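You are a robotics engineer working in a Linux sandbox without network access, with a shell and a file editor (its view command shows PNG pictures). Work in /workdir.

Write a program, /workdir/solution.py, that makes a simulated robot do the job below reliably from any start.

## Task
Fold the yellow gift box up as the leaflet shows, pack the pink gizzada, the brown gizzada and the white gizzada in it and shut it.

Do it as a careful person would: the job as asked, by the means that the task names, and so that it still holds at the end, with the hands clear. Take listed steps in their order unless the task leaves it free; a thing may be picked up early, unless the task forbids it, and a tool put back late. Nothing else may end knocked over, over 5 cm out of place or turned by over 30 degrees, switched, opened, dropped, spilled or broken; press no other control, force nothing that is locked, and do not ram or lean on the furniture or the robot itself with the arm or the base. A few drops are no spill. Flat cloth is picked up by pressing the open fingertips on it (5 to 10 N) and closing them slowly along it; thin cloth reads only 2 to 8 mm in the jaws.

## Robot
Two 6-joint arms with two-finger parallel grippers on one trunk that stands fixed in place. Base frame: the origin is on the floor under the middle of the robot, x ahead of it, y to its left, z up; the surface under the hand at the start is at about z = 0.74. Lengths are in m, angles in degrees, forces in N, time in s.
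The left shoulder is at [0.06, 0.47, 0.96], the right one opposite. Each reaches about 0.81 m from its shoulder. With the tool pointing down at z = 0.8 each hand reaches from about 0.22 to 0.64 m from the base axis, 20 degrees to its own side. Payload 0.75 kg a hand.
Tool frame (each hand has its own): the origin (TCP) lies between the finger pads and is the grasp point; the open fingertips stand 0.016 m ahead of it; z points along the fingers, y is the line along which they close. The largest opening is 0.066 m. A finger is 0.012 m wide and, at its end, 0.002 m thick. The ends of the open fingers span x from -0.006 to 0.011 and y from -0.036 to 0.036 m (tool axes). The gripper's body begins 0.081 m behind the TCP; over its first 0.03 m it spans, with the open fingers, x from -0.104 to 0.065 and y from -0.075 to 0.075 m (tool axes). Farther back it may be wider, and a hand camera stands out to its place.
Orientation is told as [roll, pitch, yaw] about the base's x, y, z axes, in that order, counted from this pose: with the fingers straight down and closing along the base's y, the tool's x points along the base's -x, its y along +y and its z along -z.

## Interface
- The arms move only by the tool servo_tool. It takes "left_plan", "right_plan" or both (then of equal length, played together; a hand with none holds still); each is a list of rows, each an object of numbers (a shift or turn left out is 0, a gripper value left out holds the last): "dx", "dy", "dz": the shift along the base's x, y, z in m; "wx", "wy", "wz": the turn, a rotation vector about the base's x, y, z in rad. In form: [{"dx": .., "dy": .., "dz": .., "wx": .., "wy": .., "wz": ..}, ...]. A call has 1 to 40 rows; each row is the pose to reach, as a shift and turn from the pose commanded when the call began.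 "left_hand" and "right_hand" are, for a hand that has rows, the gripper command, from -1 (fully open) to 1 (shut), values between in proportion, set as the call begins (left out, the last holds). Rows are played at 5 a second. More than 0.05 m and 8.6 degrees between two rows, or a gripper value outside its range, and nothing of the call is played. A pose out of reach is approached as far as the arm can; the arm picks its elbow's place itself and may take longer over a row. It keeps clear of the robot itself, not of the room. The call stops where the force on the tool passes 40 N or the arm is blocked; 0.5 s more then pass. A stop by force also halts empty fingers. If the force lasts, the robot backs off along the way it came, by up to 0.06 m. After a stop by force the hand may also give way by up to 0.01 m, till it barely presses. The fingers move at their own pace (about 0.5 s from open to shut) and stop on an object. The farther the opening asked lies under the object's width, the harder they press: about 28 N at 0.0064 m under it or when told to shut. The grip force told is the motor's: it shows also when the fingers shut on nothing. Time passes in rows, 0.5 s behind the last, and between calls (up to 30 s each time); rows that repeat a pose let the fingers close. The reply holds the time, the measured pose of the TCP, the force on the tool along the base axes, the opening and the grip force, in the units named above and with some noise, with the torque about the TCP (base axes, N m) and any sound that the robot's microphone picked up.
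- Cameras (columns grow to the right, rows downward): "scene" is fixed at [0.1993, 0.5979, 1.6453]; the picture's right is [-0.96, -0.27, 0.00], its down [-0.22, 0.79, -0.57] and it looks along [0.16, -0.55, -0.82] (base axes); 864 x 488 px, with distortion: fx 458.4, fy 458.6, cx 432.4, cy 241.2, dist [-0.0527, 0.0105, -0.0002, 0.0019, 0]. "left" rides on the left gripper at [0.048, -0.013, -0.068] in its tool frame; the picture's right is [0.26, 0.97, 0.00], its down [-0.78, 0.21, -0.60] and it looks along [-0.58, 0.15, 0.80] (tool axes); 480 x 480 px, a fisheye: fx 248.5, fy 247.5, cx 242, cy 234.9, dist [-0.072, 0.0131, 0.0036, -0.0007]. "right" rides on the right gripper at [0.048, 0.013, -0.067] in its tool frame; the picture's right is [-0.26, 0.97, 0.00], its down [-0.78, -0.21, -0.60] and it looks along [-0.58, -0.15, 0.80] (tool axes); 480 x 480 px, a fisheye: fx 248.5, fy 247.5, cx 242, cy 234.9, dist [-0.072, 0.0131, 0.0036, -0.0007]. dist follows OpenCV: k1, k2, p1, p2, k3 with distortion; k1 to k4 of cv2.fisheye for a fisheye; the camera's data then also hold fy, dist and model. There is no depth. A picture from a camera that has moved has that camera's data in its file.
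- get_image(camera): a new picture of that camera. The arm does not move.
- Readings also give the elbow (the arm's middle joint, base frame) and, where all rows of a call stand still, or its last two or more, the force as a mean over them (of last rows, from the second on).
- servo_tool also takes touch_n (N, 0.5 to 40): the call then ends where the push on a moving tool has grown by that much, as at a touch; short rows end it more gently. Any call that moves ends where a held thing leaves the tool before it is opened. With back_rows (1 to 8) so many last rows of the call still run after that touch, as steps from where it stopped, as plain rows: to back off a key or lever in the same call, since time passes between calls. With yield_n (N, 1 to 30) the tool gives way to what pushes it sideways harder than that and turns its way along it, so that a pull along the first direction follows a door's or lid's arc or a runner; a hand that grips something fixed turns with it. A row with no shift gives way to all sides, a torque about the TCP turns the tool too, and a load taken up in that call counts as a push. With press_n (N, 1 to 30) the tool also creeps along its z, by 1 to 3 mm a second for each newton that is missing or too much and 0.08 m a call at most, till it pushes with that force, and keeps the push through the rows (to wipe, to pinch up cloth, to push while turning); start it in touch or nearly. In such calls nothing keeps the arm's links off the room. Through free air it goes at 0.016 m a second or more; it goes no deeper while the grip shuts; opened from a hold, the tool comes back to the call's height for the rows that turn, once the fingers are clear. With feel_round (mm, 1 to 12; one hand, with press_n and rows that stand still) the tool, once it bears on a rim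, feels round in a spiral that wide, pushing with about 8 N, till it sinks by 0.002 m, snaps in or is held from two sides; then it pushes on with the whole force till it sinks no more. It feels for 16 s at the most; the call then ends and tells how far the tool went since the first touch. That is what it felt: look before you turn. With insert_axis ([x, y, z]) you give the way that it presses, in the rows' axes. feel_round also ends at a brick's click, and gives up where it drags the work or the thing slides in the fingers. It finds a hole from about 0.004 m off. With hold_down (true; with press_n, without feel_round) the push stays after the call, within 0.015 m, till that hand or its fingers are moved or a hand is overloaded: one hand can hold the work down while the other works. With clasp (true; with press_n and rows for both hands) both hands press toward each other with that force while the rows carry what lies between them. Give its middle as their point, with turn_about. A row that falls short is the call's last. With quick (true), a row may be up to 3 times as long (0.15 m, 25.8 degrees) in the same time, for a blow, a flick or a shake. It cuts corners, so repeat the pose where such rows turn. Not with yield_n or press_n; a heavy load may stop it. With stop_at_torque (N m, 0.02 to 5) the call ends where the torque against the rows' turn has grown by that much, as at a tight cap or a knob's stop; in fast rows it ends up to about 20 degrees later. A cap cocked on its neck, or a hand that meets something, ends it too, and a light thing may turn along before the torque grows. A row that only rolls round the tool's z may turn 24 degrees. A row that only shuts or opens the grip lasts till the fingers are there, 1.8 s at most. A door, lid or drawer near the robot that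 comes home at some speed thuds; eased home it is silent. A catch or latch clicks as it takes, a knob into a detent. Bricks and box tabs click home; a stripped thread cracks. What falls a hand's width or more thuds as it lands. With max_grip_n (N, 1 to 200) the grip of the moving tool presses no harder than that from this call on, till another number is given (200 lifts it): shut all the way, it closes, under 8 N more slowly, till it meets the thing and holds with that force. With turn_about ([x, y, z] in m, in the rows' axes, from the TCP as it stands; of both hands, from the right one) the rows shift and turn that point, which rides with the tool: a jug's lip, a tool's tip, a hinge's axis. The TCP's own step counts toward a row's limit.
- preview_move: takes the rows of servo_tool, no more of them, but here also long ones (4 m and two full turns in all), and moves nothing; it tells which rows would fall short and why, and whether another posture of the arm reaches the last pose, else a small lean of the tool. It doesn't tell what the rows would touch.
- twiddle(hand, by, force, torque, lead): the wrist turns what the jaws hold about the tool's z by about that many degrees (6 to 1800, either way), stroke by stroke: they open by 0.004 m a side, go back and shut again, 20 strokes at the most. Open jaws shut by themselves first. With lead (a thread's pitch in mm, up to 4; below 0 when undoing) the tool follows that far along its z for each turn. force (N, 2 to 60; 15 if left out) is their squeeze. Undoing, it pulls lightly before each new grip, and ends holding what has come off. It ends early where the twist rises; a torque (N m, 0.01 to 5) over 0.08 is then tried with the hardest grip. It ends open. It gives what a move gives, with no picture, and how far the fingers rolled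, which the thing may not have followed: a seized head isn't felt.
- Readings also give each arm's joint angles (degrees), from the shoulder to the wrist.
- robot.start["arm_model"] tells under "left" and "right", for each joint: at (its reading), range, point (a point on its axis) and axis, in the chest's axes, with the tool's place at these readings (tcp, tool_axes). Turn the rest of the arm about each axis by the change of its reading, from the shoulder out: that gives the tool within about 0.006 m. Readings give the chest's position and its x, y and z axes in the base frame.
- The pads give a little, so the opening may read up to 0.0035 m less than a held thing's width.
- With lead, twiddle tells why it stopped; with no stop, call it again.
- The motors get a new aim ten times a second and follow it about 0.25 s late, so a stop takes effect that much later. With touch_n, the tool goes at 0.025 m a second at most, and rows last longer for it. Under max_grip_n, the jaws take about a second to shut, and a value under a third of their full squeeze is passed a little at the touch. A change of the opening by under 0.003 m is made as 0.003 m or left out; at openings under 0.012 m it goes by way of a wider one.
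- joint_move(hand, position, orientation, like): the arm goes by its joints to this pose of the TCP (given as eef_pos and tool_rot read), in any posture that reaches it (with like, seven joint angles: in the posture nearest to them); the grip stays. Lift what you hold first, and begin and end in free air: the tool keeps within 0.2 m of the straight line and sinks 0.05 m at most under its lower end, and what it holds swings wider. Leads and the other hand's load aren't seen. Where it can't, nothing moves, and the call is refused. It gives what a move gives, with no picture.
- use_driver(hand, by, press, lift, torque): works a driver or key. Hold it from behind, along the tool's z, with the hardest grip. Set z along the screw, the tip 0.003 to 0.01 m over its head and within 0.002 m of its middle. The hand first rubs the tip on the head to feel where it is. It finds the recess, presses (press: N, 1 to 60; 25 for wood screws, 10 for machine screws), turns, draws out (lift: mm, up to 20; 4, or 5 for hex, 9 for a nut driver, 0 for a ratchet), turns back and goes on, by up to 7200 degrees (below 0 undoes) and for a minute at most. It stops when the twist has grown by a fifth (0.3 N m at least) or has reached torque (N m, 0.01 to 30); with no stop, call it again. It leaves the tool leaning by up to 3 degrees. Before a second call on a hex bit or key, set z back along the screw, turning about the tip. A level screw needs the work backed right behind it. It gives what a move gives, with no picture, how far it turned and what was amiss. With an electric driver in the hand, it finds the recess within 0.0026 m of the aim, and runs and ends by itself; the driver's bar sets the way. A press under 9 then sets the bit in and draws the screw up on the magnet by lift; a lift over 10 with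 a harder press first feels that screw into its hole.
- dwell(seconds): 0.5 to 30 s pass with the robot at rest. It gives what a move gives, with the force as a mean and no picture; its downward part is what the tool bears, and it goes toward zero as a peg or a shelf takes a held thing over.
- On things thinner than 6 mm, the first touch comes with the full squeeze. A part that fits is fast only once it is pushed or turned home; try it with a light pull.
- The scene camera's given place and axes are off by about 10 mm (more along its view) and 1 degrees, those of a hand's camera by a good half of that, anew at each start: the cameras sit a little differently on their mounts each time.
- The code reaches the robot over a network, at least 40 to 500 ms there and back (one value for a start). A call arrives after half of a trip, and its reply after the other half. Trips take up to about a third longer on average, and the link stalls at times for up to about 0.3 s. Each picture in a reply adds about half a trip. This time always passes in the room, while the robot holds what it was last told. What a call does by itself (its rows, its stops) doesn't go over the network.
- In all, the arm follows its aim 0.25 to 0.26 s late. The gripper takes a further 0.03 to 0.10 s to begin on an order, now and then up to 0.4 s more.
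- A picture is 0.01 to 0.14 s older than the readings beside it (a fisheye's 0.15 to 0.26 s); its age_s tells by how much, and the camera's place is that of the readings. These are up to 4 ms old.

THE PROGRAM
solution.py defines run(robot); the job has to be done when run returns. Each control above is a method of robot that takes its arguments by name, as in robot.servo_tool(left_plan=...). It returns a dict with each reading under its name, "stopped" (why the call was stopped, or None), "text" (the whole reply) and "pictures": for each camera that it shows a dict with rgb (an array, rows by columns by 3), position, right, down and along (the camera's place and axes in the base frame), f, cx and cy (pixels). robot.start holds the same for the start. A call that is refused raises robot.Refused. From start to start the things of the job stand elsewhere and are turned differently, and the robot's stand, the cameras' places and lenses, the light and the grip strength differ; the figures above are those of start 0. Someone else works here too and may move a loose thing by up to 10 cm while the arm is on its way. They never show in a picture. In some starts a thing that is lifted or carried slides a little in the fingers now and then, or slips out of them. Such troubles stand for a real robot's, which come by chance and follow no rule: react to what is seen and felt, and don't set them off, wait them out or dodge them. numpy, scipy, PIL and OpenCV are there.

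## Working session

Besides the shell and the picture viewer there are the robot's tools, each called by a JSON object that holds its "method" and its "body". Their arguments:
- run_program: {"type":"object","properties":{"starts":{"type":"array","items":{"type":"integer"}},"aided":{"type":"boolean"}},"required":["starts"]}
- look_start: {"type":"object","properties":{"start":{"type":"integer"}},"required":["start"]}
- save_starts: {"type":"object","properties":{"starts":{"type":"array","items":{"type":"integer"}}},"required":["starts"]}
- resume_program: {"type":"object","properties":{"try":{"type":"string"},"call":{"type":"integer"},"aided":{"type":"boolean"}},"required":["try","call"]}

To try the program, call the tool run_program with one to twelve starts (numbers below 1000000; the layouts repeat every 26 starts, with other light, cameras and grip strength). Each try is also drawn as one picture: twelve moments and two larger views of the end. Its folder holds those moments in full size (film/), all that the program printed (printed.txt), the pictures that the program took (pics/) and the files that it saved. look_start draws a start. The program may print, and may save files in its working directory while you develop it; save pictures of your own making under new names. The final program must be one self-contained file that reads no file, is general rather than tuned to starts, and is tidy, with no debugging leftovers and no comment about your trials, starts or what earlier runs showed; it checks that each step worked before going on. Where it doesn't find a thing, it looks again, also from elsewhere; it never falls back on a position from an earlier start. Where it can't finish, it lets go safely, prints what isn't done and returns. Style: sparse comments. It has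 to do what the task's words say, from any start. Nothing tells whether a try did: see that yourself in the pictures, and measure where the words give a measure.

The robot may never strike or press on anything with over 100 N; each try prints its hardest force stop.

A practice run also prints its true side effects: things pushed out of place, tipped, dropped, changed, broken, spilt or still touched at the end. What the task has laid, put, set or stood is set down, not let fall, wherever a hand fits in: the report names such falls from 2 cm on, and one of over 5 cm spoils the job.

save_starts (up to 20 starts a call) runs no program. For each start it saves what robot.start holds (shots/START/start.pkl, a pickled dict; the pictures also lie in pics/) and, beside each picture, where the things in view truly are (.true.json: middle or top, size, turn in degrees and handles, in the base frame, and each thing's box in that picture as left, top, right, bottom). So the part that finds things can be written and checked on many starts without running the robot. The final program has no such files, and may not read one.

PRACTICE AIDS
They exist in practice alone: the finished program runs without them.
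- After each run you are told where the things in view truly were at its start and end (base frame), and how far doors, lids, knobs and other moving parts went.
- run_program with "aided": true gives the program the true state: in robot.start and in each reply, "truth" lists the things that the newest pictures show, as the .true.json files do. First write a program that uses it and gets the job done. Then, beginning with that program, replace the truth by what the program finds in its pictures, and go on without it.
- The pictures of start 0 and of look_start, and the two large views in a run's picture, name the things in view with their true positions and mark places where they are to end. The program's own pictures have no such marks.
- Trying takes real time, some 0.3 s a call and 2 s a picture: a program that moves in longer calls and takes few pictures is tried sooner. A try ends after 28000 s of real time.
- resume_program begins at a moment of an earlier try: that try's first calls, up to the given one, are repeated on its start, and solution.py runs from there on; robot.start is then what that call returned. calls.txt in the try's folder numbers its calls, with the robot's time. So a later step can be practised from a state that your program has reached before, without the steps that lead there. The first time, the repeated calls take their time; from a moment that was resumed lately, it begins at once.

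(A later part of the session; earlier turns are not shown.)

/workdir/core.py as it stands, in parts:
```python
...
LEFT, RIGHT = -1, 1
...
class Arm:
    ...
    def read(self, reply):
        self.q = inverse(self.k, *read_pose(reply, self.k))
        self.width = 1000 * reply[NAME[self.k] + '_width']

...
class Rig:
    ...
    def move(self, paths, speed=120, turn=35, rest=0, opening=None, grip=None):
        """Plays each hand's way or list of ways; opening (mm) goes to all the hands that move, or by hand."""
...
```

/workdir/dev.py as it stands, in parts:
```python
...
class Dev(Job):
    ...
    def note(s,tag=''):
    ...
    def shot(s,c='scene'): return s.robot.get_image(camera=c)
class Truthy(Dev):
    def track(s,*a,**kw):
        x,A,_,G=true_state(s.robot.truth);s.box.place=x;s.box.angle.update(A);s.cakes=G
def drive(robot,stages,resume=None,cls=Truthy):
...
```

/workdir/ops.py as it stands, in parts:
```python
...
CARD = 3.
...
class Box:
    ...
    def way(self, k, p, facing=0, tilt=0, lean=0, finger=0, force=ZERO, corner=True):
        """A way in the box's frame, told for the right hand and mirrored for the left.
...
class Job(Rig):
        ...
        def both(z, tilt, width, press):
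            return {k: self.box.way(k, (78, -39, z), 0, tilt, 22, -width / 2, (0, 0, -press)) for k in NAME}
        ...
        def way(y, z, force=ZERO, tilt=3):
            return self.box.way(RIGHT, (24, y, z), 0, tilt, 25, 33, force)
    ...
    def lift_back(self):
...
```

```bash
cd /workdir && cat ops.py dev.py solution.py && cat p.sh && cat mont.py
```

```text
from core import *

CARD = 3.
WALL_Y, SIDE_X, EAR_X, WING_X, WALL, LID = 51.6, 108.2, 105., 97., 48., 99.5
HINGES = ['F', 'B', 'L', 'T'] + [s + h for s in 'lr' for h in ('fe', 'be', 'o', 't', 'i', 'w')]


class Box:
    def __init__(self):
        self.place, self.angle = vec(0, 0, 0), dict.fromkeys(HINGES, 0.)

    @property
    def yaw(self):
        return self.place[2]

    def world(self, p):
        return p @ about(2, self.yaw).T + vec(*self.place[:2], TABLE)

    def local(self, p):
        return (p - vec(*self.place[:2], TABLE)) @ about(2, self.yaw)

    def way(self, k, p, facing=0, tilt=0, lean=0, finger=0, force=ZERO, corner=True):
        """A way in the box's frame, told for the right hand and mirrored for the left.

        facing: bearing of the camera's side of the hand; tilt: slope of the closing line; lean: turn about that line.
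        p and force belong to the lowest corner of a fingertip that lies finger mm along the closing line."""
        R = about(2, facing) @ about(0, tilt) @ about(1, lean) @ np.diag([1., -1, -1])
        arm = R @ vec(np.clip(lean, -6, 6) * corner, finger, 0)
        M = about(2, self.yaw) @ np.diag([k, 1., 1])
        force = M @ force
        return Way(self.world((p - arm) * vec(k, 1, 1)), M @ R @ np.diag([1., k, 1]), force, np.cross(M @ arm, force))


class Job(Rig):
    def __init__(self, robot):
        super().__init__(robot)
        self.box = Box()

    def note(self, tag=''):
        pass

    def raise_hands(self, hands, by, opening=None):
        ways = {k: self.arm[k].target() for k in hands}
        self.move({k: [Way(w.p, w.R), Way(w.p + (0, 0, by), w.R)] for k, w in ways.items()}, opening=opening)

    def pin(self, k, x, y, force, tilt, lean, facing=0, over=30):
        way = lambda z, f=0: self.box.way(k, (x, y, z), facing, tilt, lean, force=(0, 0, -f))
        self.move({k: way(over)}, opening=0, grip=200)
        self.move({k: [way(12), way(CARD), way(CARD, force)]}, speed=40, rest=1)

    def lift_front(self):
        def both(z, tilt, width, press):
            return {k: self.box.way(k, (78, -39, z), 0, tilt, 22, -width / 2, (0, 0, -press)) for k in NAME}
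        self.move(both(16, 3, 66, 0), opening=66, rest=1)
        self.move(both(CARD - 1, 3, 66, 0), speed=25)
        self.move(both(CARD - 1, 3, 66, 12), rest=1)
        self.move(both(CARD - 1, 3, 60, 12), opening=0, grip=8, rest=7)
        self.note('grip')
        self.move(both(CARD - 1, -27, 57, 12), turn=25)
        self.note('lift')
        self.wait(2)
        self.move(both(CARD, -27, 57, 0), opening=66, grip=200, rest=2)
        self.move(both(40, 3, 66, 0))
        self.note('free')

    def fold_front(self):
        def way(y, z, force=ZERO, tilt=3):
            return self.box.way(RIGHT, (24, y, z), 0, tilt, 25, 33, force)
        start = self.box.angle['F']
        deep = WALL * sin(start) - 3
        self.move({RIGHT: way(-106, 40)})
        self.pin(LEFT, 6, 38, 18, -15, 30)
        self.move({RIGHT: way(-106, 3)}, speed=50)
        up = [way(-WALL_Y - WALL * cos(a) - CARD * sin(a), CARD + WALL * sin(a) - CARD * cos(a) - deep,
                  (0, np.interp(a, (30, 90), (9, 5)), 4 * cos(a) * (a > start))) for a in np.linspace(start, 90, 8)]
        r = WALL - deep
        over = [way(-WALL_Y - r * cos(a) - CARD * sin(a), CARD + r * sin(a) - CARD * cos(a), (0, 5 * sin(a), 5 * cos(a)))
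                for a in (100, 110, 120, 130)]
        for w in up[:1],up[1:4],up[4:],over:
            self.move({RIGHT: w}, speed=40)
            self.note('push')
        self.wait(7)
        self.note('dwell')
        self.move({RIGHT: [way(-45, 38), way(-70, 42), way(-75, 70)]}, speed=60)
        self.raise_hands([LEFT], 60)
        self.note('free')

    def lift_back(self):
        corner, out = vec(112, 188, 0), vec(.367, .93, 0)
        bearing = -21.5
        inner = corner - 61 * out
        def grip(z, width, press):
            return self.box.way(RIGHT, inner + (0, 0, z), bearing, -3, 24, width / 2, (0, 0, -press))
        self.move({RIGHT: [self.box.way(RIGHT, (130, 0, 80), bearing, -3, 24), grip(50, 66, 0), grip(16, 66, 0)]}, opening=66)
        self.pin(LEFT, 50, -10, 18, 15, 45, over=50)
        self.move({RIGHT: grip(CARD - 1, 66, 0)}, speed=25)
        self.move({RIGHT: grip(CARD - 1, 66, 10)}, rest=1)
        self.move({RIGHT: grip(CARD - 1, 61, 10)}, opening=0, grip=6, rest=7)
        self.note('grip')
        width = self.arm[RIGHT].width
        r = corner[1] - WALL_Y
        def way(a, pull=4.5, lift=2.5):
            force = pull * vec(-.45, -.9 * cos(a), -.9 * sin(a)) + lift * vec(0, -sin(a), cos(a))
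            return self.box.way(RIGHT, (corner[0], WALL_Y + r * cos(a), r * sin(a)), bearing, -3, 24, -width / 2, force)
        self.move({RIGHT: way(0, lift=0)}, opening=width - 1.5, grip=200, rest=1)
        self.note('pull')
        for a in (10, 30, 50, 70):
            self.move({RIGHT: [way(a - 10), way(a)]}, speed=50)
            self.note(a)
        self.wait(2)
        self.move({RIGHT: [way(a, lift=1) for a in (60, 50, 40)]}, speed=70)
        self.note('down')
        self.raise_hands([RIGHT], 25, opening=66)
        self.note('free')
import pickle,traceback,sys
from ops import *
np.set_printoptions(precision=1,suppress=True,linewidth=200)
SHORT={'front wall':'F','back wall':'B','lid':'L','tuck flap':'T'}
for s in ('left','right'):
    for a,b in (('front ear','fe'),('back ear','be'),('outer wall','o'),('wall top','t'),('inner wall','i'),('lid wing','w')): SHORT[s+' '+a]=s[0]+b
class Spy:
    def __init__(s,robot,n=0): s.r=robot;s.n=n;s.start=robot.start;s.truth=robot.start.get('truth');s.Refused=robot.Refused;s.pics=[]
    def __getattr__(s,name):
        def f(**kw):
            r=getattr(s.r,name)(**kw);s.n+=1;s.truth=r.get('truth',s.truth)
            extra=[l for l in r['text'].split('\n') if not l.startswith(('t:','left_','right_','chest','left joints','right joints','stop'))]
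            if name!='get_image' and (extra or r['stopped']): print('  !!',r['stopped'],str(extra)[:300])
            return r
        return f
def true_state(t):
    t=t['things'] if isinstance(t,dict) else t
    T={x['name']:x for x in t};b=T['yellow gift box']
    A={SHORT[n[16:]]:x['now'] for n,x in T.items() if 'now' in x}
    P=[((0,0),b['centre'][:2])]+[(p,T['yellow gift box '+n]['pivot'][:2]) for n,p in (('front wall',(0,-51.6)),('back wall',(0,51.6)),('left outer wall',(-108.2,0)),('right outer wall',(108.2,0))) if 'yellow gift box '+n in T]
    a=np.array([p for p,_ in P],float);w=np.array([q for _,q in P])*1000
    x=least_squares(lambda x:np.r_[(a@about(2,x[2])[:2,:2].T+x[:2]-w).ravel(),x[2]-b['yaw']],np.r_[w[0],b['yaw']]).x
    return x,A,b['tilt'],{n.split()[0]:vec(*x['centre'])*1000 for n,x in T.items() if n.endswith('gizzada')}
def fmt(A): return ' '.join(f'{n}={A[n]:.0f}' for n in sorted(A) if abs(A[n])>1.5)
CAL22={LEFT:np.r_[.42,.72,-.65,-1.31,3.47,-1.52,11.36,1.67,2.73+1,np.zeros(6)],RIGHT:np.r_[-1.79,.03,0,5.33,-2.35,.62,-8.16,-4.31,.7+1,np.zeros(6)]}
class Dev(Job):
    verbose=True
    def note(s,tag=''):
        o=f'{s.robot.n} {tag}'
        if s.verbose:
          for k,a in s.arm.items():
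            p=s.box.local(a.pose().p);e=p-s.box.local(a.target().p)
            o+=f' | {NAME[k][0]} {p.round().astype(int)} e{e.round().astype(int)} w{a.width:.0f}'
        if s.robot.truth:
            x,A,tilt,_=true_state(s.robot.truth);d=s.box.local(np.r_[x[:2],TABLE])[:2]
            o+=f' | box d{d} {wrap(x[2]-s.box.yaw):.1f} {"tilt %s "%tilt if tilt else ""}{fmt(A)}'
        print(o,flush=True)
    def shot(s,c='scene'): return s.robot.get_image(camera=c)
class Truthy(Dev):
    def track(s,*a,**kw):
        x,A,_,G=true_state(s.robot.truth);s.box.place=x;s.box.angle.update(A);s.cakes=G
def drive(robot,stages,resume=None,cls=Truthy):
    spy=Spy(robot,resume[1] if resume else 0);job=cls(spy);hist={}
    try:
        if resume:
            hist=pickle.load(open(f'/workdir/runs/{resume[0]}/hist.pkl','rb'));hist={n:v for n,v in hist.items() if n<=resume[1]}
            job.__dict__.update(pickle.loads(hist[resume[1]]))
        else:
            job.synchronise()
            if cls is Truthy:
                for k in NAME: job.arm[k].errors=CAL22[k]
                job.track()
        for st in stages:
            eval(st,dict(globals(),j=job)) if isinstance(st,str) else st(job)
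            hist[spy.n]=pickle.dumps({k:v for k,v in job.__dict__.items() if k!='robot'})
            print('== done',st if isinstance(st,str) else st.__name__,'call',spy.n,'t',job.reply['t'])
    except Exception: print(traceback.format_exc()[-900:]);job.note('exc')
    finally: pickle.dump(hist,open('hist.pkl','wb'));print('\n'*3+' '*3000)
import sys; sys.path.insert(0,'/workdir')
from dev import *
def shift(j):
    w=lambda y,z,f:{k:j.box.way(k,(80,y,z),0,0,15,force=(0,.35*f,-f)) for k in NAME}
    j.move(w(30,20,0),opening=0);j.move(w(30,3,0),speed=30);j.move(w(30,3,4));j.move(w(50,3,4),speed=30);j.raise_hands(NAME,30);j.track();j.note()
def run(robot): drive(robot,[shift,'j.lift_front()','j.track()','j.fold_front()','j.track()','j.lift_back()','j.track()'])
#!/bin/bash
d=$(ls -d runs/${1}* | tail -1); grep -v '^\s*$' $d/printed.txt | cut -c1-${2:-260}
import cv2,numpy as np,glob,sys
# mont.py run pattern[,pattern] [cols] [width] [crop x0,y0,x1,y1]
d=glob.glob(f'runs/{sys.argv[1]}*')[0]
f=[]
for p in sys.argv[2].split(','): f+=sorted(glob.glob(f'{d}/pics/*{p}*.png')) if not p.startswith('f') else sorted(glob.glob(f'{d}/film/{p[1:]}*.png'))
cols=int(sys.argv[3]) if len(sys.argv)>3 else 3
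W=int(sys.argv[4]) if len(sys.argv)>4 else 500
ims=[]
for x in f:
    i=cv2.imread(x)
    if len(sys.argv)>5 and i.shape[1]>480:
        a=list(map(int,sys.argv[5].split(',')));i=i[a[1]:a[3],a[0]:a[2]]
    i=cv2.resize(i,(W,int(W*i.shape[0]/i.shape[1])),interpolation=cv2.INTER_CUBIC if W>i.shape[1] else cv2.INTER_AREA)
    cv2.putText(i,x.split('/')[-1][:-4],(5,18),0,.55,(0,255,0),2);ims.append(i)
rows=[]
for k in range(0,len(ims),cols):
    r=ims[k:k+cols];h=max(i.shape[0] for i in r);o=np.zeros((h,W*cols,3),np.uint8)
    for j,i in enumerate(r): o[:i.shape[0],j*W:(j+1)*W]=i
    rows.append(o)
cv2.imwrite('m.png',np.vstack(rows))
```

```bash
cd /workdir && ./p.sh 021; ls runs/021*; ls runs/021*/film; cat runs/021*/calls.txt | cut -c1-200; cat vis.py cam.py; cat tab.py
```

```text
7  | l [-77  42  35] e[-2  5  1] w0 | r [79 42 35] e[5 4 1] w0 | box d[0. 0.] 0.0 
== done shift call 7 t 10.0
11 grip | l [-74 -73   5] e[-2 -4  3] w62 | r [ 74 -71   4] e[ 1 -2  2] w57 | box d[ 0.  -1.5] 0.2 
12 lift | l [-76 -66  20] e[-3 -2  3] w57 | r [ 75 -65  18] e[ 2 -2  1] w54 | box d[ 0.  -1.5] 0.2 F=36
  !! stopped in row 1 (right hand): the force on the tool passed its limit at 44 N (the readings are from after the stop); the commanded pose is now the measured one []
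 last):
  File "/workdir/dev.py", line 54, in drive
    eval(st,dict(globals(),j=job)) if isinstance(st,str) else st(job)
    ~~~~^^^^^^^^^^^^^^^^^^^^^^^^^^
  File "<string>", line 1, in <module>
  File "/workdir/ops.py", line 62, in lift_front
    self.move(both(CARD, -27, 57, 0), opening=66, grip=200, rest=2)
    ~~~~~~~~~^^^^^^^^^^^^^^^^^^^^^^^^^^^^^^^^^^^^^^^^^^^^^^^^^^^^^^
  File "/workdir/core.py", line 205, in move
    self.play({k: x[i:i + 40] for k, x in rows.items()}, dict(options))
    ~~~~~~~~~^^^^^^^^^^^^^^^^^^^^^^^^^^^^^^^^^^^^^^^^^^^^^^^^^^^^^^^^^^
  File "/workdir/core.py", line 217, in play
    raise Trouble(f'a move was cut short ({self.reply["stopped"] or "out of reach"})')
core.Trouble: a move was cut short (stopped in row 1 (right hand): the force on the tool passed its limit at 44 N (the readings are from after the stop); the commanded pose is now the measured one)
14 exc | l [-76 -67  22] e[0 0 0] w65 | r [ 74 -68  21] e[0 0 0] w62 | box d[ 0.1 -0.5] 0.2 F=15
calls.txt
film
film.png
hist.pkl
pics
printed.txt
solution.py
00_0s.png
01_0s.png
02_5s.png
03_5s.png
04_5s.png
05_12s.png
06_12s.png
07_19s.png
08_19s.png
09_19s.png
10_23s.png
11_23s.png
1 0.8 s joint_move
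2 1.7 s joint_move
3 5.1 s servo_tool
4 6.3 s servo_tool
5 7.1 s servo_tool
6 8.7 s servo_tool
7 10.0 s servo_tool
8 11.8 s servo_tool
9 13.0 s servo_tool
10 14.4 s servo_tool
11 16.7 s servo_tool
12 19.2 s servo_tool
13 21.8 s dwell
14 22.6 s servo_tool
from kin import *
import cv2
from scipy.optimize import least_squares
from cam import project
TH=2.6
HALF=[(9,-99.6),(105,-99.6),(105,-97.5),(128,-97.5),(151,-83),(151,-57),(147,-52.5),(156,-51.6),(156,-48.5),(163,-48.5),(209,-46),(209,-10),(209,10),(209,46),(163,48.5),(156,48.5),(156,51.6),(147,52.5),(151,57),(151,83),(128,97.5),(105,97.5),(100,101),(112,107),(126,125),(137,153),(137,178),(99,193),(97,199),(92.4,199),(92.4,222),(86,236),(73,241.5)]
OUT=np.array(HALF+[(-x,y) for x,y in HALF[::-1]],float)
def yellow(rgb):
    f=rgb.astype(np.float32);return (f[...,1]-f[...,2])-.6*np.abs(f[...,0]-f[...,1]-.15*f[...,0])
def sample(img,uv):
    sh=uv.shape[:-1];uv=uv.reshape(-1,1,2).astype(np.float32)
    o=np.concatenate([cv2.remap(img,uv[i:i+30000],None,cv2.INTER_LINEAR) for i in range(0,len(uv),30000)])
    return o.reshape(sh+img.shape[2:])
def moved(c,x):
    R=rv(x[3:]);return dict(c,position=c['position']+x[:3],right=R@c['right'],down=R@c['down'],along=R@c['along'])
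def outline(step=4):
    P=[];N=[];I=[]
    for k,(a,b) in enumerate(zip(OUT,np.roll(OUT,-1,0))):
        L=np.linalg.norm(b-a)
        if L<12 or (abs(a[0])==abs(b[0]) and abs(a[0])==9) or abs(a[1])==10==abs(b[1]): continue
        for t in np.arange(3,L-2,step): P.append(a+(b-a)*t/L);N.append(np.array([b[1]-a[1],a[0]-b[0]])/L);I.append(k)
    return np.array(P),np.array(N),np.array(I)
def fitcam(c,bc,yaw,ranges=(30,20,12,6,4,3)):
    P,N,I=outline();Rb=rz(yaw)
    W=np.c_[P,np.full(len(P),TH)]/1000@Rb.T+bc;WN=np.c_[N,0*N[:,0]]@Rb.T
    Y=cv2.GaussianBlur(yellow(c['rgb']),(0,0),.7);V=c['rgb'].astype(np.float32)
    x=np.zeros(6)
    for rg in ranges:
        cc=moved(c,x);uv=project(cc,W);t=project(cc,W+np.cross([0,0,1],WN)*.001)-uv;n=np.c_[t[:,1],-t[:,0]];n/=np.linalg.norm(n,axis=1)[:,None]
        n*=np.sign(((project(cc,W+WN*.001)-uv)*n).sum(1))[:,None]
        s=np.arange(-rg-4,rg+4.01,.5);S=uv[:,None]+n[:,None]*s[None,:,None]
        y=sample(Y,S);gr=y[:,:-4]-y[:,4:];k=np.argmax(gr[:,6:-6],1)+8;r=np.arange(len(k))
        out=sample(V,S[r,np.minimum(k+7,len(s)-1)])
        good=(y[r,k-5]>50)&(gr[r,k-2]>20)&(y[r,k+6]<.6*y[r,k-5])&(out[:,0]>100)&(np.hypot(*(uv-[c['cx'],c['cy']]).T)<(245 if c['model']=='fisheye' else 1e9))&(uv>2).all(1)&(uv[:,0]<Y.shape[1]-3)&(uv[:,1]<Y.shape[0]-3)
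        a,b,d=gr[r,k-3],gr[r,k-2],gr[r,k-1];off=s[k]+.5*np.clip(.5*(a-d)/(a-2*b+d-1e-6),-1,1)
        tg=uv+n*off[:,None]
        if good.sum()<30: return None
        f=lambda x:np.r_[((project(moved(c,x),W[good])-tg[good])*n[good]).sum(1),x*np.array([1/.01]*3+[1/.07]*3)*(1+rg/3)]
        sol=least_squares(f,x,loss='cauchy',f_scale=max(.6,rg/6),x_scale=[.01]*3+[.05]*3);x=sol.x
    e=sol.fun[:-6];J=sol.jac
    return dict(x=x,cam=moved(c,x),n=int((abs(e)<1.5).sum()),rms=np.sqrt(np.mean(np.minimum(e**2,2.25))),H=J.T@J,pts=tg[good],e=e,seg=I[good],P=P[good],N=N[good],nn=n[good])
def draw(c,bc,yaw,f=None):
    im=cv2.resize(c['rgb'][:,:,::-1],None,fx=2,fy=2,interpolation=cv2.INTER_CUBIC)
    P=np.concatenate([np.linspace(a,b,12) for a,b in zip(OUT,np.roll(OUT,-1,0))])
    W=np.c_[P,np.full(len(P),TH)]/1000@rz(yaw).T+bc
    for cc,col in ((c,(255,0,0)),)+(((f['cam'],(0,0,255)),) if f else ()):
        cv2.polylines(im,[np.int32((project(cc,W)*2+.5)*8)],True,col,1,cv2.LINE_AA,3)
    return im
import numpy as np, cv2, json
def load(p):
    c=json.load(open(p+'.json'))
    c={k:(np.array(v) if isinstance(v,list) else v) for k,v in c.items()}
    c['rgb']=cv2.imread(p+'.png')[:,:,::-1].copy()
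    return c
def project(c,P):
    P=np.asarray(P,float)
    d=P-c['position']
    x,y,z=d@c['right'],d@c['down'],d@c['along']
    k=c['dist']
    if c['model']=='fisheye':
        r=np.hypot(x,y)+1e-12; t=np.arctan2(r,z); t2=t*t
        s=t*(1+t2*(k[0]+t2*(k[1]+t2*(k[2]+t2*k[3]))))/r
        u,v=x*s,y*s
    else:
        x,y=x/z,y/z; r2=x*x+y*y; s=1+r2*(k[0]+r2*(k[1]+r2*k[4]))
        u=x*s+2*k[2]*x*y+k[3]*(r2+2*x*x); v=y*s+k[2]*(r2+2*y*y)+2*k[3]*x*y
    return np.stack([u*c['f']+c['cx'],v*c['fy']+c['cy']],-1)
def truth(i):
    T={}
    for c in ('scene','left','right'):
        for t in json.load(open(f'shots/{i}/pics/000_{c}.true.json'))['things']: T[t['name']]=t
    return T
import json,glob,pickle,sys
import numpy as np
P={}
for i in sorted(int(p.split('/')[1]) for p in glob.glob('shots/*')):
    T={}
    for c in ('scene','left','right'):
        for t in json.load(open(f'shots/{i}/pics/000_{c}.true.json'))['things']: T[t['name']]=t
    d=pickle.load(open(f'shots/{i}/start.pkl','rb'))
    b=T.get('yellow gift box')
    if i>12: print(i,b['centre'],b['yaw'],[ (n[:2],T[n+' gizzada']['centre'][:2]) for n in ('pink','brown','white') if n+' gizzada' in T], np.round(d['pictures']['scene']['position'],2), d['pictures']['scene']['f'])
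    a=np.radians(b['yaw']);R=np.array([[np.cos(a),-np.sin(a),0],[np.sin(a),np.cos(a),0],[0,0,1]])
    for n,t in T.items():
        if 'pivot' in t:
            f=lambda p:R.T@(np.array(p)-b['centre'])*1000
            P.setdefault(n,[]).append(np.r_[f(t['centre'])[:2],f(t['pivot'])[:2],(R.T@t['axis'])[:2],f(t['handles'][0])[:2] if 'handles' in t else [0,0]])
        if 'inside' in n: P.setdefault(n,[]).append(R.T@(np.array(t['top'])-b['centre'])*1000)
np.set_printoptions(precision=1,suppress=True,linewidth=200)
for n in sorted(P): print(n[16:].ljust(20),len(P[n]),np.mean(P[n],0),np.std(P[n],0).max().round(1))
```

View /workdir/start0/pics/000_scene.png

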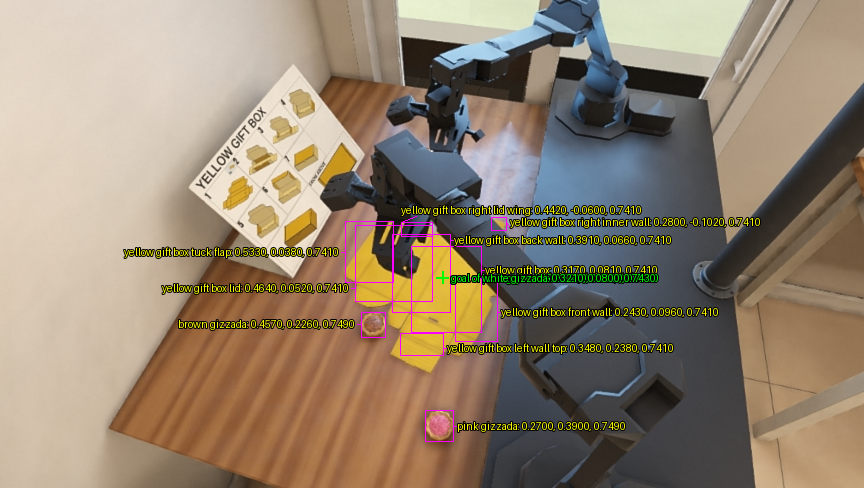

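```bash
cd /workdir && ls pics | head -50; ls runs; ls old; ls runs/003*/pics runs/004*/pics
```

```text
003_start9
004_start9
005_start9
006_start22
006_start9
007_start22
008_start22
009_start22
010_start22
011_start22
011_start4
011_start9
012_start22
013_start22
014_start22
015_start22
016_start22
017_start22
018_start22
019_start22
020_start22
021_start22
an1.py
an2.py
an3.py
an4.py
an5.py
an6.py
an7.py
runs/003_start9/pics:
000_left.json
000_left.png
000_right.json
000_right.png
000_scene.json
000_scene.png
002_left.json
002_left.png
005_left.json
005_left.png
006_right.json
006_right.png
008_left.json
008_left.png
011_left.json
011_left.png
012_scene.json
012_scene.png

runs/004_start9/pics:
000_left.json
000_left.png
000_right.json
000_right.png
000_scene.json
000_scene.png
009_scene.json
009_scene.png
010_right.json
010_right.png
011_left.json
011_left.png
021_scene.json
021_scene.png
023_scene.json
023_scene.png
025_scene.json
025_scene.png
027_scene.json
027_scene.png
029_scene.json
029_scene.png
031_scene.json
031_scene.png
033_scene.json
033_scene.png
035_scene.json
035_scene.png
037_scene.json
037_scene.png
040_scene.json
040_scene.png
```

View /workdir/runs/021_start22/film.png

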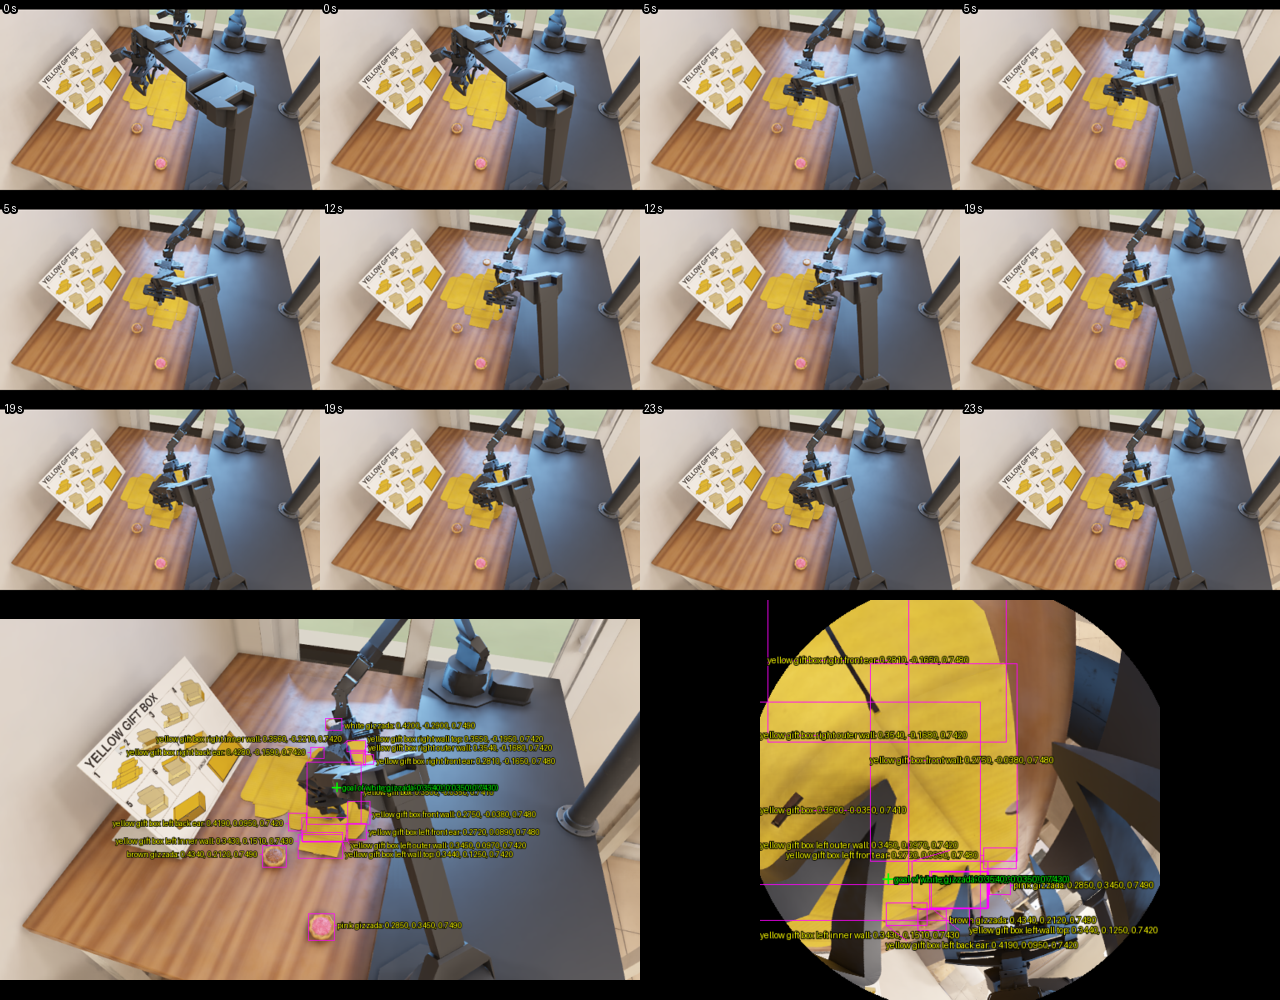

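```bash
cd /workdir && python3 mont.py 003 002_left,005_left,006_right,008_left,011_left 3 520
```

```text
(no output)
```

View /workdir/m.png

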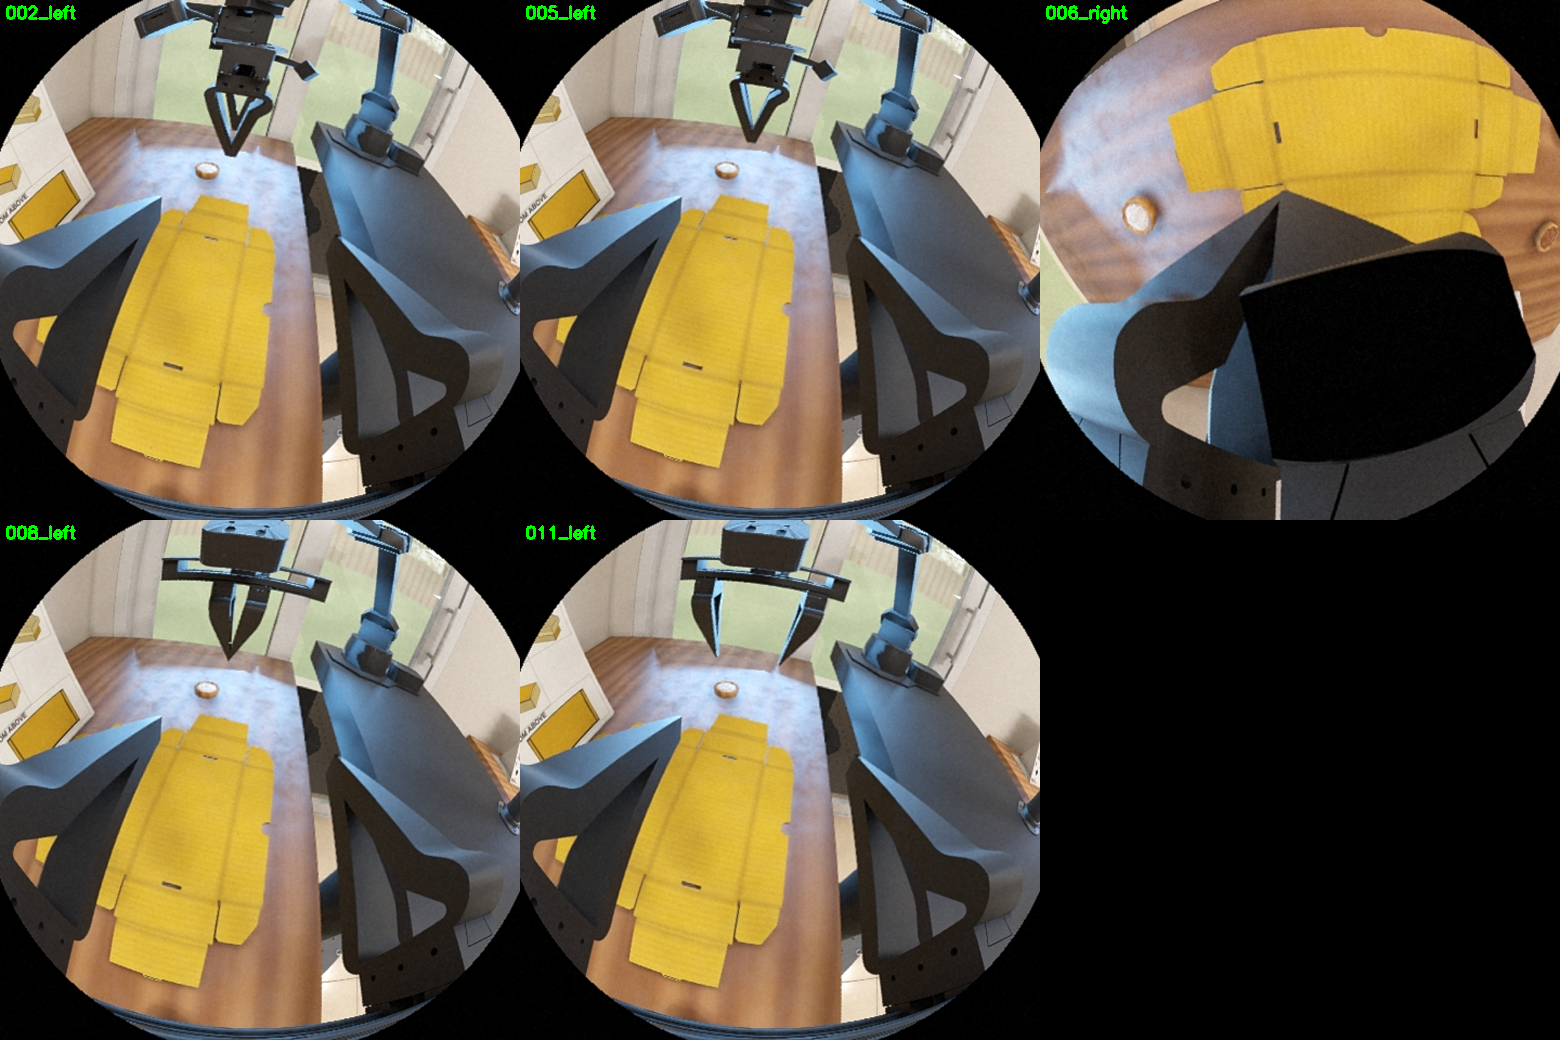

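```bash
cd /workdir && python3 - <<'E'
s=open('ops.py').read()
s=s.replace("""        self.move(both(CARD, -27, 57, 0), opening=66, grip=200, rest=2)
        self.move(both(40, 3, 66, 0))
""","""        self.move([both(CARD - 1, -12, 59, 12), both(CARD + 2, -8, 59, 0)][1], turn=25)
        self.move(both(40, 3, 66, 0), opening=66, speed=60)
""")
open('ops.py','w').write(s)
E
```

```text
(no output)
```

{"method": "run_program", "body": {"starts": [22], "aided": true}}

```text
start 22: the program ran to its end; ended at 77 s after 40 calls; force stops 0; side effects: gift box is still touched; picture: runs/022_start22/film.png
truly, at the start (base frame, m): yellow gift box middle [0.337, -0.035, 0.741], turned -88.0 degrees; pink gizzada middle [0.285, 0.345, 0.749], turned -114.0 degrees; yellow gift box inside top [0.341, -0.035, 0.743], turned -88.0 degrees; brown gizzada middle [0.434, 0.212, 0.749], turned -131.0 degrees; white gizzada middle [0.42, -0.29, 0.749], turned 139.0 degrees; yellow gift box right outer wall middle [0.341, -0.167, 0.741], turned to -0.0 degrees (shut 90.0, open 0.0); yellow gift box right front ear middle [0.267, -0.165, 0.741], turned to -0.0 degrees (shut 90.0, open 0.0); yellow gift box right wall top middle [0.342, -0.195, 0.741], turned to 0.0 degrees (shut 90.0, open 0.0); yellow gift box left inner wall middle [0.33, 0.151, 0.741], turned to 0.0 degrees (shut 90.0, open 0.0); yellow gift box right inner wall middle [0.343, -0.221, 0.741], turned to 0.0 degrees (shut 90.0, open 0.0); yellow gift box left wall top middle [0.331, 0.125, 0.741], turned to 0.0 degrees (shut 90.0, open 0.0); yellow gift box right back ear middle [0.415, -0.159, 0.741], turned to 0.0 degrees (shut 90.0, open 0.0); yellow gift box front wall middle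 [0.261, -0.038, 0.741], turned to 0.0 degrees (shut 90.0, open 0.0); yellow gift box left back ear middle [0.406, 0.095, 0.741], turned to 0.0 degrees (shut 90.0, open 0.0); yellow gift box left outer wall middle [0.332, 0.098, 0.741], turned to -0.0 degrees (shut 90.0, open 0.0); yellow gift box back wall middle [0.412, -0.032, 0.741], turned to -0.0 degrees (shut 90.0, open 0.0)
truly, at the end (base frame, m): yellow gift box middle [0.368, -0.034, 0.741], turned -87.0 degrees; pink gizzada middle [0.285, 0.345, 0.749], turned -114.0 degrees; yellow gift box inside top [0.372, -0.034, 0.743], turned -87.0 degrees; brown gizzada middle [0.434, 0.212, 0.749], turned -131.0 degrees; white gizzada middle [0.42, -0.29, 0.749], turned 139.0 degrees; yellow gift box front wall middle [0.309, -0.037, 0.764], turned to 70.9 degrees (shut 90.0, open 0.0); yellow gift box left outer wall middle [0.36, 0.098, 0.742], turned to 0.5 degrees (shut 90.0, open 0.0); yellow gift box left front ear middle [0.302, 0.09, 0.763], turned to 0.0 degrees (shut 90.0, open 0.0); yellow gift box back wall middle [0.443, -0.03, 0.741], turned to -0.0 degrees (shut 90.0, open 0.0); yellow gift box left wall top middle [0.359, 0.126, 0.742], turned to -0.0 degrees (shut 90.0, open 0.0); yellow gift box left back ear middle [0.435, 0.097, 0.742], turned to 0.1 degrees (shut 90.0, open 0.0); yellow gift box right lid wing middle [0.524, -0.14, 0.742], turned to 1.1 degrees (shut 90.0, open 0.0); yellow gift box left inner wall middle [0.357, 0.152, 0.742], turned to 0.0 degrees (shut 90.0, open 0.0); yellow gift box right back ear middle [0.449, -0.157, 0.742], turned to 0.0 degrees (shut 90.0, open 0.0); yellow gift box lid middle [0.517, -0.026, 0.742], turned to 0.1 degrees (shut 90.0, open 0.0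); yellow gift box left lid wing middle [0.512, 0.088, 0.742], turned to 0.0 degrees (shut 90.0, open 0.0)
truly, parts that move: yellow gift box right outer wall turns from 90 (shut) to 0 (open) degrees: -0 at the start, -0 to 0.6 on the way, 0.5 at the end; yellow gift box right front ear turns from 90 (shut) to 0 (open) degrees: -0 at the start, -0 to -0 on the way, 0 at the end; yellow gift box right wall top turns from 90 (shut) to 0 (open) degrees: 0 at the start, 0 to 0 on the way, 0 at the end; yellow gift box left inner wall turns from 90 (shut) to 0 (open) degrees: 0 at the start, 0 to 0 on the way, 0 at the end; yellow gift box right inner wall turns from 90 (shut) to 0 (open) degrees: 0 at the start, 0 to 0 on the way, 0 at the end; yellow gift box left wall top turns from 90 (shut) to 0 (open) degrees: 0 at the start, 0 to 0 on the way, -0 at the end; yellow gift box right back ear turns from 90 (shut) to 0 (open) degrees: 0 at the start, 0 to 0 on the way, 0 at the end; yellow gift box front wall turns from 90 (shut) to 0 (open) degrees: 0 at the start, 0 to 121.9 on the way, 70.9 at the end
```

```bash
cd /workdir && ./p.sh 022
```

```text
7  | l [-77  41  36] e[-2  5  1] w0 | r [79 41 35] e[6 4 0] w0 | box d[0. 0.] 0.0 
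== done shift call 7 t 9.7
11 grip | l [-75 -74   5] e[-2 -5  3] w63 | r [ 74 -71   4] e[ 1 -2  2] w57 | box d[ 0.  -1.5] 0.2 
12 lift | l [-76 -66  19] e[-3 -3  2] w57 | r [ 74 -65  18] e[ 2 -2  1] w55 | box d[ 0.  -1.5] 0.2 F=36
15 free | l [-73 -72  40] e[0 0 0] w66 | r [ 71 -73  41] e[-1 -1  0] w66 | box d[ 0.4 12.8] 0.5 F=14
== done j.lift_front() call 15 t 25.0
== done j.track() call 15 t 25.0
20 push | l [ 0 41  6] e[0 2 0] w0 | r [ 19 -64   9] e[0 2 2] w66 | box d[-0.1  0.6] 0.3 F=13
21 push | l [-3 44  7] e[-2  5  1] w0 | r [ 17 -51  33] e[-1  3  2] w66 | box d[-1.8  4.1] 0.5 tilt 3 B=3 F=36
22 push | l [-3 44  7] e[-2  5  1] w0 | r [ 18 -21  48] e[-1  1  1] w66 | box d[-1.8  4.3] 0.5 tilt 1 F=81
23 push | l [-3 44  6] e[-2  6  1] w0 | r [17  6 42] e[-1  2  3] w66 | box d[-1.8  4.3] 0.5 F=120
24 dwell | l [-3 44  6] e[-2  6  0] w0 | r [18  7 41] e[-1  3  2] w66 | box d[-1.8  4.5] 0.7 F=122
26 free | l [-4 44 65] e[-3  5 -1] w0 | r [ 19 -42  75] e[0 0 1] w66 | box d[-0.8  4.4] 0.7 F=71
== done j.fold_front() call 26 t 50.3
== done j.track() call 26 t 50.3
32 grip | l [-42 -10   9] e[4 1 2] w0 | r [ 99 164   4] e[3 2 1] w55 | box d[ 0.  -0.1] -0.1 F=71
33 pull | l [-42 -10   9] e[4 1 2] w0 | r [ 99 165   4] e[2 0 0] w54 | box d[ 0.  -0.1] -0.1 F=71
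34 10 | l [-42 -10   9] e[4 1 2] w0 | r [ 79 149  30] e[-18 -13   2] w54 | box d[ 0.  -0.1] -0.1 F=71
35 30 | l [-42 -10   9] e[4 1 2] w0 | r [ 80 131  71] e[-17 -15  -1] w54 | box d[ 0.  -0.1] -0.1 F=71
36 50 | l [-42 -10   9] e[4 1 2] w0 | r [ 84 102 104] e[-13 -14  -4] w54 | box d[0. 0.] 0.0 F=71
37 70 | l [-42 -10   9] e[4 1 2] w0 | r [ 87  62 126] e[-10 -13  -6] w54 | box d[0. 0.] 0.0 F=71
39 down | l [-42 -10   9] e[4 2 2] w0 | r [ 85 118  87] e[-11 -15  -4] w54 | box d[0. 0.] 0.0 F=71
40 free | l [-42 -10   9] e[4 2 2] w0 | r [ 99 133 117] e[2 0 1] w66 | box d[ 0.  -0.1] -0.1 F=71
== done j.lift_back() call 40 t 76.9
== done j.track() call 40 t 76.9
```

```bash
cd /workdir && python3 - <<'E'
s=open('ops.py').read()
s=s.replace("""        self.move([both(CARD - 1, -12, 59, 12), both(CARD + 2, -8, 59, 0)][1], turn=25)
        self.move(both(40, 3, 66, 0), opening=66, speed=60)
""","""        self.move(both(CARD - 1, -10, 58, 6), turn=25)
        self.move(both(30, 0, 66, 0), opening=66, speed=60)
""")
s=s.replace("""        self.note('grip')
        width =""","""        self.note('grip');self.shot('right')
        width =""")
s=s.replace("""        self.note('pull')
""","""        self.note('pull');self.shot('right')
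        for a in (1,2,4):
            self.move({RIGHT: [way(a)]}, speed=10);self.note(a);self.shot('right')
        return
""")
open('ops.py','w').write(s)
E
cat > solution.py <<'E'
import sys; sys.path.insert(0,'/workdir')
from dev import *
def run(robot): drive(robot,['j.lift_back()','j.track()'],resume=('022_start22',26))
E
```

```text
(no output)
```

{"method": "resume_program", "body": {"try": "runs/022_start22", "call": 26, "aided": true}}

```text
start 22: the program ran to its end; ended at 69 s after 15 calls; force stops 0; side effects: gift box is still touched; picture: runs/023_start22/film.png
truly, at the start (base frame, m): yellow gift box middle [0.337, -0.035, 0.741], turned -88.0 degrees; pink gizzada middle [0.285, 0.345, 0.749], turned -114.0 degrees; yellow gift box inside top [0.341, -0.035, 0.743], turned -88.0 degrees; brown gizzada middle [0.434, 0.212, 0.749], turned -131.0 degrees; white gizzada middle [0.42, -0.29, 0.749], turned 139.0 degrees; yellow gift box right outer wall middle [0.341, -0.167, 0.741], turned to -0.0 degrees (shut 90.0, open 0.0); yellow gift box right front ear middle [0.267, -0.165, 0.741], turned to -0.0 degrees (shut 90.0, open 0.0); yellow gift box right wall top middle [0.342, -0.195, 0.741], turned to 0.0 degrees (shut 90.0, open 0.0); yellow gift box left inner wall middle [0.33, 0.151, 0.741], turned to 0.0 degrees (shut 90.0, open 0.0); yellow gift box right inner wall middle [0.343, -0.221, 0.741], turned to 0.0 degrees (shut 90.0, open 0.0); yellow gift box left wall top middle [0.331, 0.125, 0.741], turned to 0.0 degrees (shut 90.0, open 0.0); yellow gift box right back ear middle [0.415, -0.159, 0.741], turned to 0.0 degrees (shut 90.0, open 0.0); yellow gift box front wall middle [0.261, -0.038,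 0.741], turned to 0.0 degrees (shut 90.0, open 0.0); yellow gift box left back ear middle [0.406, 0.095, 0.741], turned to 0.0 degrees (shut 90.0, open 0.0); yellow gift box left outer wall middle [0.332, 0.098, 0.741], turned to -0.0 degrees (shut 90.0, open 0.0); yellow gift box back wall middle [0.412, -0.032, 0.741], turned to -0.0 degrees (shut 90.0, open 0.0)
truly, at the end (base frame, m): yellow gift box middle [0.368, -0.034, 0.741], turned -87.0 degrees; pink gizzada middle [0.285, 0.345, 0.749], turned -114.0 degrees; yellow gift box inside top [0.372, -0.034, 0.743], turned -87.0 degrees; brown gizzada middle [0.434, 0.212, 0.749], turned -131.0 degrees; white gizzada middle [0.42, -0.29, 0.749], turned 139.0 degrees; yellow gift box right lid wing middle [0.524, -0.14, 0.742], turned to 0.1 degrees (shut 90.0, open 0.0); yellow gift box front wall middle [0.309, -0.037, 0.764], turned to 70.9 degrees (shut 90.0, open 0.0); yellow gift box left outer wall middle [0.36, 0.098, 0.742], turned to 0.6 degrees (shut 90.0, open 0.0); yellow gift box left front ear middle [0.302, 0.09, 0.763], turned to 0.0 degrees (shut 90.0, open 0.0); yellow gift box lid middle [0.517, -0.026, 0.742], turned to 0.6 degrees (shut 90.0, open 0.0); yellow gift box right back ear middle [0.449, -0.157, 0.742], turned to 0.0 degrees (shut 90.0, open 0.0); yellow gift box back wall middle [0.443, -0.03, 0.741], turned to -0.0 degrees (shut 90.0, open 0.0); yellow gift box left wall top middle [0.359, 0.126, 0.742], turned to -0.0 degrees (shut 90.0, open 0.0); yellow gift box tuck flap middle [0.587, -0.022, 0.743], turned to 0.0 degrees (shut 90.0, open 0.0); yellow gift box left back ear middle [0.435, 0.097, 0.742], turned to 0.1 degrees (shut 90.0, open 0.0); yellow gift box left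 inner wall middle [0.357, 0.152, 0.742], turned to 0.0 degrees (shut 90.0, open 0.0)
truly, parts that move: yellow gift box right outer wall turns from 90 (shut) to 0 (open) degrees: -0 at the start, -0 to 0.6 on the way, 0.6 at the end; yellow gift box right front ear turns from 90 (shut) to 0 (open) degrees: -0 at the start, -0 to -0 on the way, 0 at the end; yellow gift box right wall top turns from 90 (shut) to 0 (open) degrees: 0 at the start, 0 to 0 on the way, 0 at the end; yellow gift box left inner wall turns from 90 (shut) to 0 (open) degrees: 0 at the start, 0 to 0 on the way, 0 at the end; yellow gift box right inner wall turns from 90 (shut) to 0 (open) degrees: 0 at the start, 0 to 0 on the way, 0 at the end; yellow gift box left wall top turns from 90 (shut) to 0 (open) degrees: 0 at the start, 0 to 0 on the way, -0 at the end; yellow gift box right back ear turns from 90 (shut) to 0 (open) degrees: 0 at the start, 0 to 0 on the way, 0 at the end; yellow gift box front wall turns from 90 (shut) to 0 (open) degrees: 0 at the start, 0 to 121.9 on the way, 70.9 at the end
```

```bash
cd /workdir && ./p.sh 023; ls runs/023*/pics; python3 mont.py 023 right 3 520
```

```text
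32 grip | l [-42 -10   9] e[4 1 2] w0 | r [ 99 164   4] e[3 3 1] w54 | box d[ 0.  -0.1] -0.1 F=71
34 pull | l [-42 -10   9] e[4 1 2] w0 | r [ 99 165   4] e[2 0 0] w53 | box d[ 0.  -0.1] -0.1 F=71
36 1 | l [-42 -10   9] e[4 1 2] w0 | r [ 98 165   9] e[1 0 3] w53 | box d[ 0.  -0.1] -0.1 B=2 F=71
38 2 | l [-42 -10   9] e[4 1 2] w0 | r [ 96 166  13] e[-1  1  4] w53 | box d[ 0.  -0.1] -0.1 B=2 F=71
40 4 | l [-42 -10   9] e[4 1 2] w0 | r [ 82 154  17] e[-15 -11   3] w52 | box d[ 0.  -0.1] -0.1 F=71
== done j.lift_back() call 41 t 68.4
== done j.track() call 41 t 68.4
043_right.json
043_right.png
045_right.json
045_right.png
048_right.json
048_right.png
050_right.json
050_right.png
052_right.json
052_right.png
```

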